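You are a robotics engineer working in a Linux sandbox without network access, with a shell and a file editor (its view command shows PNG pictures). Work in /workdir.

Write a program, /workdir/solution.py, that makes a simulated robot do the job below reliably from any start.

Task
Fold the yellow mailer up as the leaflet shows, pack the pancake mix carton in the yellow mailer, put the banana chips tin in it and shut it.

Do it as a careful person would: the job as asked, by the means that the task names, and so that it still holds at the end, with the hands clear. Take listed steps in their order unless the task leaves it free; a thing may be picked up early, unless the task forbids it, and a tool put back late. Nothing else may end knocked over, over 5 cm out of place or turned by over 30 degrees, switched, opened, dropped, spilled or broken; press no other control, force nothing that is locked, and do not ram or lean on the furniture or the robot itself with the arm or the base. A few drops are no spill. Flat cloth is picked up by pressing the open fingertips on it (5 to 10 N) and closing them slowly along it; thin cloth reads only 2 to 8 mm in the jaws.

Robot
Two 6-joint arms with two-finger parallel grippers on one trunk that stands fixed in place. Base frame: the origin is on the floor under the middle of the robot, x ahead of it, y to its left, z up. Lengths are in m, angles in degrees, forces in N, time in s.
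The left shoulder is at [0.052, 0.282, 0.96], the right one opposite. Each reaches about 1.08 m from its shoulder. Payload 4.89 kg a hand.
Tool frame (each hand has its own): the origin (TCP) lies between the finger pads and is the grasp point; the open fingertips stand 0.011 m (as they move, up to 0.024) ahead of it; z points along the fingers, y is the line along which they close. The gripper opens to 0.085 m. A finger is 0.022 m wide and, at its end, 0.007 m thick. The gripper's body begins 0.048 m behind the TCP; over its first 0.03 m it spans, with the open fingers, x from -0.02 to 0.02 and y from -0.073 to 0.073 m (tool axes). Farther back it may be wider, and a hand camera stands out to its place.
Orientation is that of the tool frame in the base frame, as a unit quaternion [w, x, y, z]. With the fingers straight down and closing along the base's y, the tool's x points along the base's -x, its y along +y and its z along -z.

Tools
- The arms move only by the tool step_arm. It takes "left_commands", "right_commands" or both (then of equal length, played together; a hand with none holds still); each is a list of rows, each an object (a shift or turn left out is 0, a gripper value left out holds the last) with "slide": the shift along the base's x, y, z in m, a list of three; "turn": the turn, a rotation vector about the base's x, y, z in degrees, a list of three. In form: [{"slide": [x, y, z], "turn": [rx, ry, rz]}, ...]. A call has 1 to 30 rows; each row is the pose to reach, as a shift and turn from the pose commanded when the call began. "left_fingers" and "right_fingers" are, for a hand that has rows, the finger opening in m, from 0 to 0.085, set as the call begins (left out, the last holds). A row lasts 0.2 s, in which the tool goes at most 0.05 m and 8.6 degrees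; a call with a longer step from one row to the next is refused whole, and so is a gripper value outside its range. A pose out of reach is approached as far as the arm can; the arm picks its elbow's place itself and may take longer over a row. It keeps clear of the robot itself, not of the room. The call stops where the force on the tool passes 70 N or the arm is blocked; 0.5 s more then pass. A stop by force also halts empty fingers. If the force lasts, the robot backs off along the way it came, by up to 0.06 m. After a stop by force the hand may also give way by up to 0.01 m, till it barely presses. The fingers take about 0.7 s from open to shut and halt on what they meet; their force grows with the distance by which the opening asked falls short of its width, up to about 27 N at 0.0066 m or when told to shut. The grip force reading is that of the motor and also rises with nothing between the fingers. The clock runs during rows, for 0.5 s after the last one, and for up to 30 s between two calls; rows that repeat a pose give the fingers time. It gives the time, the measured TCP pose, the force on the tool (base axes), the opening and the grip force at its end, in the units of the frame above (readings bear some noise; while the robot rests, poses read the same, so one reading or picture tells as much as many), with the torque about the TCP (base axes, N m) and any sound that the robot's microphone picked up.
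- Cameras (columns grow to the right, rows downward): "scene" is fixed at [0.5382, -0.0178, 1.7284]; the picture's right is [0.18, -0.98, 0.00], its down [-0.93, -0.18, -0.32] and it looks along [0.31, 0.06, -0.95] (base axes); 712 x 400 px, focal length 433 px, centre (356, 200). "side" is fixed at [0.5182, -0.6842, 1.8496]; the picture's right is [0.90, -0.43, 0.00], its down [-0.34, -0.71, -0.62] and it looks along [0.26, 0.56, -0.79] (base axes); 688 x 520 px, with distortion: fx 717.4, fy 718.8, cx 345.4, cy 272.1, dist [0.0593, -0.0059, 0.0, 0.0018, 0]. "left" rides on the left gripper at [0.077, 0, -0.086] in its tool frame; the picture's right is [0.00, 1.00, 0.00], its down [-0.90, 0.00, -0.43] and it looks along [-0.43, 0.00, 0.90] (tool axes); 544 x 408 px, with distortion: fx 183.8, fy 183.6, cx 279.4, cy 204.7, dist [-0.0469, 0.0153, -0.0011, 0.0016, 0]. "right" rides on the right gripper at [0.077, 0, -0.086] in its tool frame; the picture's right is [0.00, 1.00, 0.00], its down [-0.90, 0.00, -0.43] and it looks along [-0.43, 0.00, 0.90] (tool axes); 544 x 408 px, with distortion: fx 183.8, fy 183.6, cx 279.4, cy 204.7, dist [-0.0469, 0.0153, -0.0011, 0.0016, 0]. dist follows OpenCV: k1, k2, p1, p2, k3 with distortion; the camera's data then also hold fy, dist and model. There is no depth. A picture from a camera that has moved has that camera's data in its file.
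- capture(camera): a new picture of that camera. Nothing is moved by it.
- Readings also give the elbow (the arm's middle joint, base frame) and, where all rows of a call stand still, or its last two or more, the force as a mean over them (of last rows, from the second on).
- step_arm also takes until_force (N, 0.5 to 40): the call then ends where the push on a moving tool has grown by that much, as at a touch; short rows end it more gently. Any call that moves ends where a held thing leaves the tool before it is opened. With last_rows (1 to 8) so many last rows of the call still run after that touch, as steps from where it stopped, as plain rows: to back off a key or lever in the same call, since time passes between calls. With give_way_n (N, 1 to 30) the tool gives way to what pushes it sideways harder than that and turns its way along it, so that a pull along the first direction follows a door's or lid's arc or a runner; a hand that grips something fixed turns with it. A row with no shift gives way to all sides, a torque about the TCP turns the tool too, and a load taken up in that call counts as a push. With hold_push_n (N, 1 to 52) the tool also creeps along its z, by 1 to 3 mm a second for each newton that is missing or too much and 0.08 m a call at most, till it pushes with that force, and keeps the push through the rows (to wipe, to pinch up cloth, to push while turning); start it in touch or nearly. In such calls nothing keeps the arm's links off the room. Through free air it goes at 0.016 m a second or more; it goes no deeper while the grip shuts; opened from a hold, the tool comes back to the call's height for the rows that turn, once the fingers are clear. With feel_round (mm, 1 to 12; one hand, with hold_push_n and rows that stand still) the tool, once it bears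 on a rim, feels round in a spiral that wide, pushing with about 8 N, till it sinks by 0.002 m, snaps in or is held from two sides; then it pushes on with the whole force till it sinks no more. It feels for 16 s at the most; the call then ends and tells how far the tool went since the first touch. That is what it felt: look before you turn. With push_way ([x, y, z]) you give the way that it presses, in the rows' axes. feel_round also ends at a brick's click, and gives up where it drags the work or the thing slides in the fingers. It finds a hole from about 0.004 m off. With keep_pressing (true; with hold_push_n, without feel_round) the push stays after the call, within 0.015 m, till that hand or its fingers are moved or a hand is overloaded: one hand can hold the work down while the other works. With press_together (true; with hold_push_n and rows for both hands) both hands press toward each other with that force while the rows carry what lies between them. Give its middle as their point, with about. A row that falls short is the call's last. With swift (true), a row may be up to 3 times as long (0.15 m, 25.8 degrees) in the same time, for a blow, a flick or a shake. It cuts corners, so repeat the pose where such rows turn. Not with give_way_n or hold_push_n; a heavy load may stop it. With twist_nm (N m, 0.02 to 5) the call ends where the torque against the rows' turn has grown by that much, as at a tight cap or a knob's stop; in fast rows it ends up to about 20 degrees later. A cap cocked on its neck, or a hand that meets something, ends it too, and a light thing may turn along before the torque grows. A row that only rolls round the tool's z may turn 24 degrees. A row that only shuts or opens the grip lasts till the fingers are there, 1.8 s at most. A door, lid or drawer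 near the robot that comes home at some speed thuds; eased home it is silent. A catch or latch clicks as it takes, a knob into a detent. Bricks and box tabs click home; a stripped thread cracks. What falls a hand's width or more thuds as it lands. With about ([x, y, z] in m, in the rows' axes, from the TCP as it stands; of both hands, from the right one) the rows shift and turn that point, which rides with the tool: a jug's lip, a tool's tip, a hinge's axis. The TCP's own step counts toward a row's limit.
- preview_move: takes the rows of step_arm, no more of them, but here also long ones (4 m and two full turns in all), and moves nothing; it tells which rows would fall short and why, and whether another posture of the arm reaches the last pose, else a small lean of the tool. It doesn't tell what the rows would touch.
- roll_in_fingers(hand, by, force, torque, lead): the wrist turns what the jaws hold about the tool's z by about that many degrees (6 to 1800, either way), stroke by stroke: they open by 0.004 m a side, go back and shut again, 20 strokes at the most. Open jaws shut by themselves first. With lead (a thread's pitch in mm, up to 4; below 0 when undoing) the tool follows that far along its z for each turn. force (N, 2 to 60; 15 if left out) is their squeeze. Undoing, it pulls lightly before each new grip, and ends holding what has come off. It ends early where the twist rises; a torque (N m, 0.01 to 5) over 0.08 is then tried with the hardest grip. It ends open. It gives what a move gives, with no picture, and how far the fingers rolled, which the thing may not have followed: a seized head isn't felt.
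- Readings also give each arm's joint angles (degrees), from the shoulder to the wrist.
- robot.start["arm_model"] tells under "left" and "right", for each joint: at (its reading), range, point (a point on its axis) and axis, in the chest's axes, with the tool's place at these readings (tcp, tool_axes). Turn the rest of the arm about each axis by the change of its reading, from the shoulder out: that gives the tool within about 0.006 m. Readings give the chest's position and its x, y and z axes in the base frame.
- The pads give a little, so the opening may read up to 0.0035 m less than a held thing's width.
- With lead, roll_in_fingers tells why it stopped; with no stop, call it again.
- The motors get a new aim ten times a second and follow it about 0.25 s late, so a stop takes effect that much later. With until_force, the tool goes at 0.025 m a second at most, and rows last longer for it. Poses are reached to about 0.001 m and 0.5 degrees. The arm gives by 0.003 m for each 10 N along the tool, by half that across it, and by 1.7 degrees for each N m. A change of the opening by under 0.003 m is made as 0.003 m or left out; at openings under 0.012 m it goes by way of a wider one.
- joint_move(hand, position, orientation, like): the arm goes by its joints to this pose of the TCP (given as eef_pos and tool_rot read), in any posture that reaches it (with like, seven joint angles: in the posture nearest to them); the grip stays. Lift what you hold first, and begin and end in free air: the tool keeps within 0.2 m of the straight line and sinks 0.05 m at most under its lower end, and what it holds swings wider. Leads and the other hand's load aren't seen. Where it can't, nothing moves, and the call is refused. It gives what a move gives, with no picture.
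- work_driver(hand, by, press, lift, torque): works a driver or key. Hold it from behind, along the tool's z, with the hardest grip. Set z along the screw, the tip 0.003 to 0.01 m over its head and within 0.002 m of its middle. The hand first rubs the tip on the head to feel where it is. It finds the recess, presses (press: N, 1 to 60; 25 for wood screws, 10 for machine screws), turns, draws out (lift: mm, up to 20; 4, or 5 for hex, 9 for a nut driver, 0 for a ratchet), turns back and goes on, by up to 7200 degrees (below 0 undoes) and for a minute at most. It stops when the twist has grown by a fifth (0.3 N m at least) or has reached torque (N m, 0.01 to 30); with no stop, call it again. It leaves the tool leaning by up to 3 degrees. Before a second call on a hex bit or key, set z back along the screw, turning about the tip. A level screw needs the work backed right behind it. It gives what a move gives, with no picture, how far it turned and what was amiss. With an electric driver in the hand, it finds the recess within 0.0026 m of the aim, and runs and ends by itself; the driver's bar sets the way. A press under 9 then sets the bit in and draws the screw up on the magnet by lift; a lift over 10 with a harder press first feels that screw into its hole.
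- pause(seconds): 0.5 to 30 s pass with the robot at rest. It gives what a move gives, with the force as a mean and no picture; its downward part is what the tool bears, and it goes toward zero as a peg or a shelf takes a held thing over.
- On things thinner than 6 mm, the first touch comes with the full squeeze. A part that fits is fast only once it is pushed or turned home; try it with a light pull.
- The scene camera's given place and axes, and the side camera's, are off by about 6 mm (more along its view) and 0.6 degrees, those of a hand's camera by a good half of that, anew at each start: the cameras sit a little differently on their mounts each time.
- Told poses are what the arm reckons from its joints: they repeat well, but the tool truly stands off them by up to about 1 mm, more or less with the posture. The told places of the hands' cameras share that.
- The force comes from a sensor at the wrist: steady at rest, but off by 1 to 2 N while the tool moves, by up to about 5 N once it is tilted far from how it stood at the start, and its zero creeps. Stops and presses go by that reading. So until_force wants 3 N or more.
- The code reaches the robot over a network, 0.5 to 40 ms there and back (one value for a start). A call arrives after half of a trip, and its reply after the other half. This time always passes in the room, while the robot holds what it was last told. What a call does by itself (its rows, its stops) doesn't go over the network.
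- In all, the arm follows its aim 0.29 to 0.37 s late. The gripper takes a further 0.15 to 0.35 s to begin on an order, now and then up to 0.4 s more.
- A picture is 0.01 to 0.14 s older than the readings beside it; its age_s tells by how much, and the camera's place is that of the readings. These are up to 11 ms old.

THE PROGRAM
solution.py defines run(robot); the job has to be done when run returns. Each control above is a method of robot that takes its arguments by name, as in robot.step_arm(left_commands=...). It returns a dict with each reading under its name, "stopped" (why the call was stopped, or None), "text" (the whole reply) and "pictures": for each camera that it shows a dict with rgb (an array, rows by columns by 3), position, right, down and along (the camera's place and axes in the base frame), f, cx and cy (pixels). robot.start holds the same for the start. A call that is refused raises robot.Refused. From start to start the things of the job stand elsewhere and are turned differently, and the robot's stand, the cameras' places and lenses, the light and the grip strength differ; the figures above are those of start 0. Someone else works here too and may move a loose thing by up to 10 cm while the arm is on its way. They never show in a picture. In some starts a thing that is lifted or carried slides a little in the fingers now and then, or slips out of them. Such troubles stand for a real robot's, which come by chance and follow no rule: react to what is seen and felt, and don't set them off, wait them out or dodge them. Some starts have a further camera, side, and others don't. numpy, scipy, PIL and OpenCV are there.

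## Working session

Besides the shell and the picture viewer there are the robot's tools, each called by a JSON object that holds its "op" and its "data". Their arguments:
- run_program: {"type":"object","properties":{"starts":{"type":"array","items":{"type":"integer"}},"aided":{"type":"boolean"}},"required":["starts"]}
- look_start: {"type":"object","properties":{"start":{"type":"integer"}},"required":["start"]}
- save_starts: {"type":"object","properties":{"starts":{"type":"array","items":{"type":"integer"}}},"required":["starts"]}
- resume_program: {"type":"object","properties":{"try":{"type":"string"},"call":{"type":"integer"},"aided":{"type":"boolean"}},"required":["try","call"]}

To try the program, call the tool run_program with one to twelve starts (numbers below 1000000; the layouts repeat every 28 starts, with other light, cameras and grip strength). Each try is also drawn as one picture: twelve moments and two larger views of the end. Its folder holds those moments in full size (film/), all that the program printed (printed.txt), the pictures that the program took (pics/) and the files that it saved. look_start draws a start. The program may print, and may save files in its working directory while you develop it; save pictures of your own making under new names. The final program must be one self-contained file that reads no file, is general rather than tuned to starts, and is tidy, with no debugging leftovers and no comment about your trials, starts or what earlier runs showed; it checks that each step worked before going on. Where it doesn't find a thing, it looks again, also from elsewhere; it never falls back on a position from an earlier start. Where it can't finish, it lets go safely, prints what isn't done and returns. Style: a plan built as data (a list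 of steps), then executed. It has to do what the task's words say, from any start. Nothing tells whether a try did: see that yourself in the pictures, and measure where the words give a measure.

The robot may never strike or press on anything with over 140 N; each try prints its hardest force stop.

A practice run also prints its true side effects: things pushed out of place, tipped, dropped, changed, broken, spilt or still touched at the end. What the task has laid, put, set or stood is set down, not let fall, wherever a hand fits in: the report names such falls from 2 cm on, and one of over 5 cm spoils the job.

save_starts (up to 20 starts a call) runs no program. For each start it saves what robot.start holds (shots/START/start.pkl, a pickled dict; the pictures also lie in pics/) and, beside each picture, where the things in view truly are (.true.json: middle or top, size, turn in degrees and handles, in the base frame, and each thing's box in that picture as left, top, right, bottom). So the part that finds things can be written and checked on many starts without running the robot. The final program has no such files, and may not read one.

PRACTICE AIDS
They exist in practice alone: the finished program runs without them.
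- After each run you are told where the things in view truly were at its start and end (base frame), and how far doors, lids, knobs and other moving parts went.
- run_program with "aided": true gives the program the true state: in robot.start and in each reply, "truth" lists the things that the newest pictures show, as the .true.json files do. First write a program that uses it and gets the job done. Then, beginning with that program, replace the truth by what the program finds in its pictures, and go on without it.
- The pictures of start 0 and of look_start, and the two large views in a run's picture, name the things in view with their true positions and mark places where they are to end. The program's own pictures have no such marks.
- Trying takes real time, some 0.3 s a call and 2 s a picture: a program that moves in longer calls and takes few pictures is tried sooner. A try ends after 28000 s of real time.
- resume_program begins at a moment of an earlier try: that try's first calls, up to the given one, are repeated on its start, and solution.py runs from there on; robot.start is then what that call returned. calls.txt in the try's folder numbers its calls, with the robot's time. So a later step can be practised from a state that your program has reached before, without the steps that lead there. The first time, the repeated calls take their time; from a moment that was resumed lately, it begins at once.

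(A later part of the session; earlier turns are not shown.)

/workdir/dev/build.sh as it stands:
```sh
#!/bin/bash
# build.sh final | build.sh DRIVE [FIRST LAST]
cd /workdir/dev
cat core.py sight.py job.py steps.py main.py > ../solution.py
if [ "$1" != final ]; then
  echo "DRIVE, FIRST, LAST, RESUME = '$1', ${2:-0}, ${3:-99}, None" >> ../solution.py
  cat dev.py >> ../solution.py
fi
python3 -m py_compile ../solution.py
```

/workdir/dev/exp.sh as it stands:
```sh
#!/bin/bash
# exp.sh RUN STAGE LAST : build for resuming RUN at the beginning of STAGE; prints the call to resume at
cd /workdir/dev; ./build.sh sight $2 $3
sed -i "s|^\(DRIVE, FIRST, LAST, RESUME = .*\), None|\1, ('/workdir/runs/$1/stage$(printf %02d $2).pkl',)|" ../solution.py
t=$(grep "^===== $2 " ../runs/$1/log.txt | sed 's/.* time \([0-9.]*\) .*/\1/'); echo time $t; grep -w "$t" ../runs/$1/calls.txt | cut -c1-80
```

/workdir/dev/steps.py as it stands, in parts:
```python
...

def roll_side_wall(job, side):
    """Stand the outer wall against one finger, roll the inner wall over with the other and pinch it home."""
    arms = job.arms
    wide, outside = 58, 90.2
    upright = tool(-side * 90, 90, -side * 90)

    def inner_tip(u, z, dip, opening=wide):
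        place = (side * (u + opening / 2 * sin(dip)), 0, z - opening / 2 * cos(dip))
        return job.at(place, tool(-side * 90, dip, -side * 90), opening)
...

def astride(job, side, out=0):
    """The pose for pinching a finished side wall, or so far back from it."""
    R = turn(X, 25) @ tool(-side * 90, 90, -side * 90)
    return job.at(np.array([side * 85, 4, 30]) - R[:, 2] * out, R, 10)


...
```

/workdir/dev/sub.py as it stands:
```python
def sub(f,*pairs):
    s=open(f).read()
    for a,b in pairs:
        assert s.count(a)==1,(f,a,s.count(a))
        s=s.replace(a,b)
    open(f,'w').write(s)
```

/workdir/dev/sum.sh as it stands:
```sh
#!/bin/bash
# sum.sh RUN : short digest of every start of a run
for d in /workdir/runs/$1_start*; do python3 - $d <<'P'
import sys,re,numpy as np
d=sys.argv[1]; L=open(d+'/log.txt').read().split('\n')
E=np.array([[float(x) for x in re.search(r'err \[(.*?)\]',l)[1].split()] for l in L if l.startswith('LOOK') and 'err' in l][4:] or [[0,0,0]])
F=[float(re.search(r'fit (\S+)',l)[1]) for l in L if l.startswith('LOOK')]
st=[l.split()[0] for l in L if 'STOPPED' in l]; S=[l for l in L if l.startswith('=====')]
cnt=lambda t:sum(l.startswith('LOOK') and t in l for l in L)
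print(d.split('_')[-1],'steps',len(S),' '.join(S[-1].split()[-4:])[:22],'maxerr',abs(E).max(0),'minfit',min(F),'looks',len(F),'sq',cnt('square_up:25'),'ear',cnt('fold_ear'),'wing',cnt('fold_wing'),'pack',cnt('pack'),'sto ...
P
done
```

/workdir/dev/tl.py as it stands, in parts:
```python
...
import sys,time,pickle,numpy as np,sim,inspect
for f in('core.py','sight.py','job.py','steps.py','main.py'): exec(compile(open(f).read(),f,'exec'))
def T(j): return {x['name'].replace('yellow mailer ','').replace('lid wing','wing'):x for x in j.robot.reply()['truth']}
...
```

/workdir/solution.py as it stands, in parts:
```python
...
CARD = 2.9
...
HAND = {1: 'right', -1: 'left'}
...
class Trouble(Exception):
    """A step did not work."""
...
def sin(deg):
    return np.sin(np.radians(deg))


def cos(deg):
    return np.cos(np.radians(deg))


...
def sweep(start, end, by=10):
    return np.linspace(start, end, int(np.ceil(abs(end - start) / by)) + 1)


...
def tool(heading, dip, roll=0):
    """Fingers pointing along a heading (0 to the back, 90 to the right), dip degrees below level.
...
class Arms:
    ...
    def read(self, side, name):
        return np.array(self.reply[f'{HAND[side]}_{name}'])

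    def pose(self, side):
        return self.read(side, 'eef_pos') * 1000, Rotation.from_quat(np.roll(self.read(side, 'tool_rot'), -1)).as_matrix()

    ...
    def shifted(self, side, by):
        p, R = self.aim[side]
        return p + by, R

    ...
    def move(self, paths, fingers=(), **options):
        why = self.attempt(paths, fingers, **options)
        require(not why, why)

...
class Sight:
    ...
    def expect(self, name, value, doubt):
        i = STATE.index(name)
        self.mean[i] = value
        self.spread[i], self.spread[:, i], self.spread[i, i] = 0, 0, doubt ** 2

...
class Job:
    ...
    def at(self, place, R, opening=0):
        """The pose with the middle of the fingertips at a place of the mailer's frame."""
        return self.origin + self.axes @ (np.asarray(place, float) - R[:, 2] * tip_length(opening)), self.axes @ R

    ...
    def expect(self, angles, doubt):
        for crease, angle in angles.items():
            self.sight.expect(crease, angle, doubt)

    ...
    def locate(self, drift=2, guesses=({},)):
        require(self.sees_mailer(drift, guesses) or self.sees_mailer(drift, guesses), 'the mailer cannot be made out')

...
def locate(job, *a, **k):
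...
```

```bash
cd /workdir/dev; python3 - <<'E'
from sub import sub
s=open('steps.py').read()
def part(a,b): return s[s.index(a):s.index(b)]
sub('steps.py',(part("def roll_side_wall(","def astride("),
'''def pinch_home(job, side):
    """Rock the pinching fingers, which walks the inner wall's tabs to their slots, then press on top; tells if both clicked."""
    arms = job.arms
    arms.clicks = 0

    def leaning(u, z, lean=0, opening=0):
        return job.at((side * u, -2, z), tool(-side * 90, 90 + lean, -side * 90), opening)

    for lean in (7, 14, 7, 0) * 4:
        arms.move({side: [leaning(84 + 0.36 * lean, 22, lean, 13)] * 2}, {side: 6})
        if arms.clicks >= 2:
            break
    arms.move({side: [leaning(85, 22, 0, 30)]}, {side: 30})
    arms.move({side: [leaning(85, 82, 0, 30)]})
    arms.move({side: [leaning(83, 73)] * 3}, {side: 0})
    arms.move({side: [leaning(83, 58)] * 8}, step=5)
    arms.move({side: [leaning(85, 80)]})
    return arms.clicks >= 2


def roll_side_wall(job, side):
    """Stand the outer wall against one finger, roll the inner wall over with the other and pinch it home."""
    arms = job.arms
    wide, outside = 58, 90.2

    def inner_tip(u, z, dip, opening=wide):
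        place = (side * (u + opening / 2 * sin(dip)), 0, z - opening / 2 * cos(dip))
        return job.at(place, tool(-side * 90, dip, -side * 90), opening)

    def rising(angle, back=0):
        r = np.interp(angle, (50, 90), (116, 106)) + back
        return inner_tip(88.3 + r * cos(angle) + 6 * sin(angle), CARD / 2 + r * sin(angle) - 6 * cos(angle),
                         np.interp(angle, (50, 90), (42, 30)))

    def rolling(angle):
        u, z = 88.3 - 44 * sin(angle) + 2.5 * cos(angle), 64.5 + 44 * cos(angle) + 1.5 * sin(angle)
        return inner_tip(u, z, max(30, np.degrees(np.arcsin(max(0, outside - u) / wide))))

    def catching(angle, above=0):
        """Astride a wall that has sprung back, with the outer fingertip on its outer face."""
        r = np.interp(angle, (50, 90), (56, 36))
        return inner_tip(88.3 + r * cos(angle) + 2 * sin(angle) - wide * sin(52), r * sin(angle) + wide * cos(52) + above, 52)

    arms.move({side: [rising(36, 45), rising(36)]}, {side: wide})
    arms.move({side: [rising(t) for t in sweep(36, 90)]}, step=20)
    arms.move({side: [rolling(t) for t in sweep(10, 90)]}, step=9)
    for again in (False, True, True):
        if again:
            arms.move({side: [arms.shifted(side, 30 * Z), catching(40, 45), catching(40)]}, {side: wide}, step=15)
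            arms.move({side: [catching(t) for t in sweep(40, 90)]}, step=9)
        arms.move({side: [inner_tip(outside - wide * sin(dip), np.interp(dip, (52, 90), (66, 40)), dip)
                          for dip in sweep(58, 90, 8)]}, step=9)
        for opening, z in ((46, 33), (34, 27), (23, 22), (13, 22)):
            arms.move({side: [inner_tip(outside + 0.5 - opening, z, 90, opening)] * 2}, {side: opening})
        if pinch_home(job, side):
            job.expect({f'{HAND[side]} {part}': 89.8 for part in ('outer wall', 'wall top', 'inner wall', 'front ear', 'back ear')}, 0.3)
            job.expect({'front wall': 88.5, 'back wall': 88.5}, 1)
            job.locate()
            return
    raise Trouble('the tabs do not click into their slots')


'''))
E
./exp.sh 021_start14 8 9 >/dev/null; cat >> ../solution.py <<'E'
def exp1(job):
    job.arms.aim[1] = job.at((84.2, 0, 22), tool(-90, 90, -90), 13); pinch_home(job, 1)
PLAN = [('x', exp1)]
E
sed -n 172,194p ../runs/021_start14/calls.txt | cut -c1-30 | tr '\n' ';'
```

```text
172 177.4 s step_arm;173 179.5 s step_arm;174 182.1 s step_arm;175 183.7 s step_arm;176 185.3 s step_arm;177 186.4 s step_arm;178 187.4 s step_arm;179 189.2 s step_arm;180 190.2 s step_arm;181 191.2 s step_arm;182 192.2 s step_arm;183 193.2 s step_arm;184 194.3 s step_arm;185 195.3 s step_arm;186 196.3 s step_arm;187 197.3 s step_arm;188 198.9 s step_arm;189 200.0 s step_arm;190 201.2 s step_arm;191 203.8 s step_arm;192 204.7 s step_arm;193 206.5 s step_arm;194 210.3 s step_arm;
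```

{"op": "resume_program", "data": {"try": "021_start14", "call": 179, "aided": true}}

```text
start 14: the program ran to its end; ended at 200 s after 7 calls; force stops 0; side effects: kit box is still touched; picture: runs/023_start14/film.png
truly, at the start (base frame, m): yellow mailer middle [0.776, 0.013, 0.741], turned -116.0 degrees; pancake mix carton middle [0.826, 0.336, 0.75], turned 167.0 degrees; yellow mailer inside top [0.78, 0.011, 0.743], turned -116.0 degrees; banana chips tin middle [0.806, -0.268, 0.749], turned -89.0 degrees; yellow mailer right inner wall middle [0.692, -0.156, 0.741], turned to 0.0 degrees (shut 90.0, open 0.0); yellow mailer right front ear middle [0.652, -0.047, 0.741], turned to -0.0 degrees (shut 90.0, open 0.0); yellow mailer right wall top middle [0.707, -0.125, 0.741], turned to 0.0 degrees (shut 90.0, open 0.0); yellow mailer right outer wall middle [0.723, -0.094, 0.741], turned to -0.0 degrees (shut 90.0, open 0.0); yellow mailer left front ear middle [0.749, 0.148, 0.741], turned to -0.0 degrees (shut 90.0, open 0.0); yellow mailer front wall middle [0.7, 0.051, 0.741], turned to 0.0 degrees (shut 90.0, open 0.0); yellow mailer right back ear middle [0.803, -0.122, 0.741], turned to 0.0 degrees (shut 90.0, open 0.0); yellow mailer left outer wall middle [0.829, 0.121, 0.741], turned to -0.0 degrees (shut 90.0, open 0.0); yellow mailer left wall top middle [0.845, 0.152, 0.741], turned to 0.0 degrees (shut 90.0, open 0.0)
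truly, at the end (base frame, m): yellow mailer middle [0.65, 0.016, 0.741], turned -94.0 degrees; pancake mix carton middle [0.826, 0.336, 0.75], turned 167.0 degrees; yellow mailer inside top [0.654, 0.016, 0.743], turned -94.0 degrees; banana chips tin middle [0.806, -0.268, 0.749], turned -89.0 degrees; yellow mailer right wall top middle [0.644, -0.069, 0.805], turned to 84.1 degrees (shut 90.0, open 0.0); yellow mailer left outer wall middle [0.659, 0.136, 0.742], turned to 0.5 degrees (shut 90.0, open 0.0); yellow mailer left back ear middle [0.724, 0.117, 0.771], turned to -28.7 degrees (shut 90.0, open 0.0); yellow mailer right lid wing middle [0.7, -0.088, 0.857], turned to 0.0 degrees (shut 90.0, open 0.0); yellow mailer right inner wall middle [0.644, -0.065, 0.774], turned to 95.3 degrees (shut 90.0, open 0.0); yellow mailer right outer wall middle [0.644, -0.072, 0.773], turned to 89.6 degrees (shut 90.0, open 0.0); yellow mailer right front ear middle [0.613, -0.066, 0.772], turned to 89.5 degrees (shut 90.0, open 0.0); yellow mailer left wall top middle [0.662, 0.171, 0.742], turned to 0.0 degrees (shut 90.0, open 0.0); yellow mailer right back ear middle [0.675, -0.071, 0.772], turned to 89.5 degrees (shut 90.0, open 0.0); yellow mailer left front ear middle [0.589, 0.125, 0.771], turned to -37.4 degrees (shut 90.0, open 0.0); yellow mailer back wall middle [0.705, 0.012, 0.773], turned to 88.1 degrees (shut 90.0, open 0.0); yellow mailer lid middle [0.708, 0.012, 0.857], turned to 0.3 degrees (shut 90.0, open 0.0)
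truly, parts that move: yellow mailer right inner wall turns from 90 (shut) to 0 (open) degrees: 0 at the start, 0 to 101.3 on the way, 95.3 at the end; yellow mailer right front ear turns from 90 (shut) to 0 (open) degrees: -0 at the start, -0 to 92.7 on the way, 89.5 at the end; yellow mailer right wall top turns from 90 (shut) to 0 (open) degrees: 0 at the start, 0 to 96.4 on the way, 84.1 at the end; yellow mailer right outer wall turns from 90 (shut) to 0 (open) degrees: -0 at the start, -0 to 90.6 on the way, 89.6 at the end; yellow mailer left front ear turns from 90 (shut) to 0 (open) degrees: -0 at the start, -37.4 to -0 on the way, -37.4 at the end; yellow mailer front wall turns from 90 (shut) to 0 (open) degrees: 0 at the start, 0 to 87.8 on the way, 87.8 at the end; yellow mailer right back ear turns from 90 (shut) to 0 (open) degrees: 0 at the start, 0 to 92.7 on the way, 89.5 at the end; yellow mailer left outer wall turns from 90 (shut) to 0 (open) degrees: -0 at the start, -0 to 0.5 on the way, 0.5 at the end
The mailer is folded, packed and shut.
```

```bash
cd /workdir/dev; cut -c1-120 ../runs/023_start14/log.txt | tail -22
```

```text
  exp1:1 | riw=101 rwt=71 row=91 rbe=93 rfe=93 lbe=-29 lfe=-37 bw=85 fw=86 | 1,0 -0 L-2,-2,21 R0,3,7 w0.0,16.6 
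  exp1:1 | rwt=80 rbe=90 rfe=90 | 1,0 -0 L-2,-2,20 R7,0,8 w0.0,17.6 heard: click, click 
  exp1:1 | riw=99 bw=88 fw=88 | 1,0 -0 L-3,-3,21 R0,-1,0 w0.0,30.1 
  exp1:1 |  | 1,0 -0 L-3,-2,21 R0,-1,0 w0.0,30.1 
  exp1:1 |  | 1,0 -0 L-3,-2,21 R1,-1,0 w0.0,0.0 
  exp1:1 | riw=95 rwt=84 | 1,0 -0 L-2,-1,20 R0,-4,14 w0.0,0.0 
  exp1:1 |  | 1,0 -0 L-2,-2,21 R0,-1,0 w0.0,0.0 
```

```bash
cd /workdir/dev; sed -i 's/leaning(84 + 0.36 \* lean, 22, lean, 13)/leaning(84.6 + 0.38 * lean, 22, lean, 13)/' steps.py; ./exp.sh 021_start14 8 9 >/dev/null; python3 - <<'E'
s=open('../solution.py').read()
a=s.index("    arms.move({side: [rising(36, 45), rising(36)]}"); b=s.index("        if again:")
s=s[:a]+"    arms.aim[1] = arms.pose(1)\n    for again in (True, True):\n"+s[b:]
open('../solution.py','w').write(s)
E
```

```text
(no output)
```

{"op": "resume_program", "data": {"try": "021_start14", "call": 192, "aided": true}}

```text
start 14: the program ran to its end; ended at 228 s after 18 calls; force stops 0; side effects: kit box is still touched; picture: runs/024_start14/film.png
truly, at the start (base frame, m): yellow mailer middle [0.776, 0.013, 0.741], turned -116.0 degrees; pancake mix carton middle [0.826, 0.336, 0.75], turned 167.0 degrees; yellow mailer inside top [0.78, 0.011, 0.743], turned -116.0 degrees; banana chips tin middle [0.806, -0.268, 0.749], turned -89.0 degrees; yellow mailer right inner wall middle [0.692, -0.156, 0.741], turned to 0.0 degrees (shut 90.0, open 0.0); yellow mailer right front ear middle [0.652, -0.047, 0.741], turned to -0.0 degrees (shut 90.0, open 0.0); yellow mailer right wall top middle [0.707, -0.125, 0.741], turned to 0.0 degrees (shut 90.0, open 0.0); yellow mailer right outer wall middle [0.723, -0.094, 0.741], turned to -0.0 degrees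 (shut 90.0, open 0.0); yellow mailer left front ear middle [0.749, 0.148, 0.741], turned to -0.0 degrees (shut 90.0, open 0.0); yellow mailer front wall middle [0.7, 0.051, 0.741], turned to 0.0 degrees (shut 90.0, open 0.0); yellow mailer right back ear middle [0.803, -0.122, 0.741], turned to 0.0 degrees (shut 90.0, open 0.0); yellow mailer left outer wall middle [0.829, 0.121, 0.741], turned to -0.0 degrees (shut 90.0, open 0.0); yellow mailer left wall top middle [0.845, 0.152, 0.741], turned to 0.0 degrees (shut 90.0, open 0.0)
truly, at the end (base frame, m): yellow mailer middle [0.65, 0.016, 0.741], turned -94.0 degrees; pancake mix carton middle [0.826, 0.336, 0.75], turned 167.0 degrees; yellow mailer inside top [0.654, 0.016, 0.743], turned -94.0 degrees; banana chips tin middle [0.806, -0.268, 0.749], turned -89.0 degrees; yellow mailer right wall top middle [0.644, -0.069, 0.805], turned to 85.4 degrees (shut 90.0, open 0.0); yellow mailer left outer wall middle [0.659, 0.136, 0.742], turned to 0.8 degrees (shut 90.0, open 0.0); yellow mailer left back ear middle [0.724, 0.117, 0.771], turned to -28.7 degrees (shut 90.0, open 0.0); yellow mailer right lid wing middle [0.7, -0.088, 0.857], turned to 0.0 degrees (shut 90.0, open 0.0); yellow mailer right inner wall middle [0.644, -0.065, 0.774], turned to 93.9 degrees (shut 90.0, open 0.0); yellow mailer right outer wall middle [0.644, -0.072, 0.773], turned to 89.6 degrees (shut 90.0, open 0.0); yellow mailer right front ear middle [0.613, -0.066, 0.772], turned to 89.5 degrees (shut 90.0, open 0.0); yellow mailer left wall top middle [0.662, 0.171, 0.742], turned to 0.0 degrees (shut 90.0, open 0.0); yellow mailer right back ear middle [0.675, -0.071, 0.772], turned to 89.5 degrees (shut 90.0, open 0.0);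 yellow mailer left front ear middle [0.589, 0.125, 0.771], turned to -37.4 degrees (shut 90.0, open 0.0); yellow mailer back wall middle [0.705, 0.012, 0.773], turned to 88.1 degrees (shut 90.0, open 0.0); yellow mailer lid middle [0.708, 0.012, 0.857], turned to 0.3 degrees (shut 90.0, open 0.0)
truly, parts that move: yellow mailer right inner wall turns from 90 (shut) to 0 (open) degrees: 0 at the start, 0 to 106.8 on the way, 93.9 at the end; yellow mailer right front ear turns from 90 (shut) to 0 (open) degrees: -0 at the start, -0 to 93.9 on the way, 89.5 at the end; yellow mailer right wall top turns from 90 (shut) to 0 (open) degrees: 0 at the start, 0 to 89.8 on the way, 85.4 at the end; yellow mailer right outer wall turns from 90 (shut) to 0 (open) degrees: -0 at the start, -0 to 90.6 on the way, 89.6 at the end; yellow mailer left front ear turns from 90 (shut) to 0 (open) degrees: -0 at the start, -37.4 to -0 on the way, -37.4 at the end; yellow mailer front wall turns from 90 (shut) to 0 (open) degrees: 0 at the start, 0 to 87.8 on the way, 87.8 at the end; yellow mailer right back ear turns from 90 (shut) to 0 (open) degrees: 0 at the start, 0 to 93.9 on the way, 89.5 at the end; yellow mailer left outer wall turns from 90 (shut) to 0 (open) degrees: -0 at the start, -0 to 1.1 on the way, 0.8 at the end
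The mailer is folded, packed and shut.
```

```bash
cd /workdir/dev; cut -c1-120 ../runs/024_start14/log.txt | sed 's/roll_side_wall//' | tail -22; sed -n '/===== 16/,/===== 18/p' ../runs/021_start9/log.txt | cut -c1-170
```

```text
===== 8  (1,) time 204.7 edge 600.0 lane 20.0
  :26 | riw=56 lbe=-29 rwt=54 rfe=87 rbe=85 row=52 lfe=-37 bw=86 fw=86 | 1,1 -0 L-2,-2,22 R1,-3,0 w0.0,57.
  :27 | rfe=89 rbe=89 row=89 | 1,1 -0 L-2,-2,20 R3,-3,2 w0.0,57.9 
  :28 | riw=60 rwt=59 | 1,1 -0 L-1,-1,21 R3,0,-1 w0.0,57.9 
  :31 | riw=68 rwt=65 | 1,1 -0 L-2,-2,20 R3,-1,2 w0.0,44.2 
  :31 | riw=75 rwt=72 | 1,1 -0 L-2,-2,20 R1,-2,1 w0.0,34.6 
  :31 | riw=84 rwt=77 | 1,1 -0 L-2,-2,21 R1,1,0 w0.0,23.7 
  :31 | riw=100 rwt=73 | 1,1 -0 L-2,-1,20 R-1,-3,3 w0.0,14.4 
  :32 | riw=107 | 1,0 -0 L-2,-1,21 R3,-1,1 w0.0,12.8 
  :32 | riw=98 rwt=82 | 1,0 -0 tilt1 L-2,-1,20 R1,-2,6 w0.0,16.0 heard: click, click 
  :32 | bw=88 fw=88 | 1,0 -0 L-2,-2,21 R0,-1,0 w0.0,30.1 
  :32 |  | 1,0 -0 L-3,-1,20 R1,-2,0 w0.0,30.1 
  :32 |  | 1,0 -0 L-2,-1,21 R0,-1,0 w0.0,0.0 
  :32 | riw=95 rwt=86 | 1,0 -0 L-2,0,20 R0,-6,16 w0.0,0.0 
  :32 |  | 1,0 -0 L-2,-1,20 R0,-1,0 w0.0,0.0 
LOOK 1 :35 err [ 0.6 -0.4 -0.2]  fit 0.86 0.5s
===== 16 pack (Thing(name='pancake time 306.4 edge 603.0 lane 20.0
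  FIND green 0 (array([800.4, 381.6, 740. ]), 144) true [800. 383. 750.] -36.0 0
  pack:2 |  | 0,1 0 L0,1,0 R-1,0,0 w80.0,30.0 
  FIND green 0 (array([799.7, 381.5, 740. ]), 144) true [800. 383. 750.] -36.0 0
  pack:2 |  | 0,1 0 L0,1,0 R0,-1,-1 w80.0,30.0 
  FIND green 0 (array([799.8, 381.5, 740. ]), 144) true [800. 383. 750.] -36.0 0
  pack:2 |  | 0,1 0 L0,1,0 R-1,0,0 w80.0,30.0 
  FIND green 0 (array([799.8, 381.7, 740. ]), 144) true [800. 383. 750.] -36.0 0
  pack:2 |  | 0,1 0 L0,0,0 R-1,-1,-1 w54.8,30.0 
  pack:2 |  | 0,1 0 L0,1,-1 R0,0,-1 w54.8,30.0 
  pack:3 |  | 0,1 0 L0,1,-1 R0,0,-1 w54.8,30.0 
LOOK 41 pack:3 err [-0.6 -0.9 -0.2]  fit 0.80 0.4s
  FIND green 30 (array([669.8, 250. , 770. ]), 90) true [669. 251. 780.] -90.0 0
  pack:3 |  | 1,1 0 L0,1,0 R0,0,-1 w54.8,30.0 
  pack:3 |  | 0,3 0 L0,0,1 R0,1,-1 w54.8,30.0 
  pack:3 |  | 0,4 0 L1,0,0 R0,1,-1 w60.4,30.0 
  pack:3 |  | 0,4 0 L0,0,0 R0,0,-1 w60.4,30.0 
LOOK 42 pack:3 err [ 0.4  0.2 -0.7]  fit 0.75 0.4s
  FIND green 2.9 (array([673.5,  40.1, 742.9]), 90) true [673.  41. 753.] -91.0 0
  pack:3 |  | 0,0 1 L0,1,0 R-1,1,0 w60.4,30.0 
===== 17 pack (Thing(name='banana  time 331.3 edge 603.0 lane 20.0
  FIND red 0 (array([ 774.4, -296.4,  740. ]), 90) true [ 774. -296.  749.] -88.0 0
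  pack:2 |  | 0,0 1 L0,1,0 R0,0,0 w60.4,80.8 
  FIND red 0 (array([ 775.1, -296.4,  740. ]), 135) true [ 774. -296.  749.] -88.0 0
  pack:2 |  | 0,0 1 L0,0,0 R0,-1,-1 w60.4,80.8 
  FIND red 0 (array([ 774.9, -296.7,  740. ]), 135) true [ 774. -296.  749.] -88.0 0
  pack:2 |  | 0,0 1 L0,1,0 R0,0,0 w60.4,80.8 
  FIND red 0 (array([ 774.8, -296.4,  740. ]), 135) true [ 774. -296.  749.] -88.0 0
  pack:2 |  | 0,0 1 L0,1,0 R0,0,0 w60.4,53.6 
  pack:2 |  | 0,0 1 L0,1,0 R0,0,-1 w60.4,53.6 
  pack:3 |  | 0,0 1 L0,1,0 R0,0,-1 w60.4,49.6 STOPPED stopped in row 5 (right hand): the held thing left the tool; the commanded pose is now the measured one
  pack:3 |  | 0,0 1 L0,1,0 R0,0,-1 w60.4,64.3 
  pack:3 |  | 0,0 1 L0,0,0 R0,1,-1 w60.4,64.3 
LOOK 47 pack:3 err [-0.2 -1.3  0.8]  fit 0.64 1.3s
  FIND red 22.9 (array([ 754.2, -296.4,  762.9]), 90) true [ 755. -273.  749.] -82.0 0
  pack:3 |  | 0,1 -1 L0,1,0 R0,0,0 w60.4,64.3 
LOOK 48 pack:5 err [ 0.3 -1.8 -0.3]  fit 0.72 0.4s
  FIND red 22.9 (array([ 752.7, -294.1,  762.9]), 90) true [ 755. -273.  749.] -82.0 0
  FIND red 0 (array([ 755.7, -273.9,  740. ]), 90) true [ 755. -273.  749.] -82.0 0
  pack:2 |  | 0,2 0 L0,1,0 R0,0,0 w60.4,80.4 
  FIND red 0 (array([ 756. , -273.5,  740. ]), 45) true [ 755. -273.  749.] -82.0 0
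  pack:2 |  | 0,2 0 L0,1,0 R0,0,-1 w60.4,80.4 
  FIND red 0 (array([ 756.2, -273.5,  740. ]), 135) true [ 755. -273.  749.] -82.0 0
  pack:2 |  | 0,2 0 L0,0,0 R0,-1,0 w60.4,80.4 
  FIND red 0 (array([ 756.1, -273.1,  740. ]), 135) true [ 755. -273.  749.] -82.0 0
  pack:2 |  | 0,2 0 L0,1,1 R0,0,0 w60.4,53.2 
  pack:2 |  | 0,2 0 L0,1,0 R-1,0,-1 w60.4,53.2 
  pack:3 |  | 0,2 0 L0,1,0 R0,0,0 w60.4,53.2 
LOOK 53 pack:3 err [ 0.2 -1.7 -0.2]  fit 0.66 1.4s
  FIND red 30 (array([ 670.6, -169.6,  770. ]), 135) true [ 670. -169.  779.] -82.0 0
  pack:3 |  | 0,2 0 L0,1,0 R-1,0,0 w60.4,53.2 
  pack:3 |  | 0,2 0 L0,1,0 R0,0,-1 w60.4,53.2 
  pack:3 |  | 0,2 0 L0,1,0 R0,0,-1 w60.4,64.0 
  pack:3 |  | 0,2 0 L0,1,0 R0,0,-1 w60.4,64.0 
LOOK 54 pack:3 err [ 0.3 -2.  -0.6]  fit 0.72 0.5s
  FIND red 22.9 (array([665.7,  40.4, 762.9]), 45) true [665.  40. 772.] -82.0 0
  pack:3 |  | 0,2 1 L0,0,0 R0,0,0 w60.4,64.0 
===== 18 fold_wing (1,) time 373.9 edge 603.0 lane 20.0
```

```bash
cd /workdir/dev; sed -i "s/cnt('square_up:25')/cnt('square_up')/" sum.sh; ./build.sh sight
```

```text
(no output)
```

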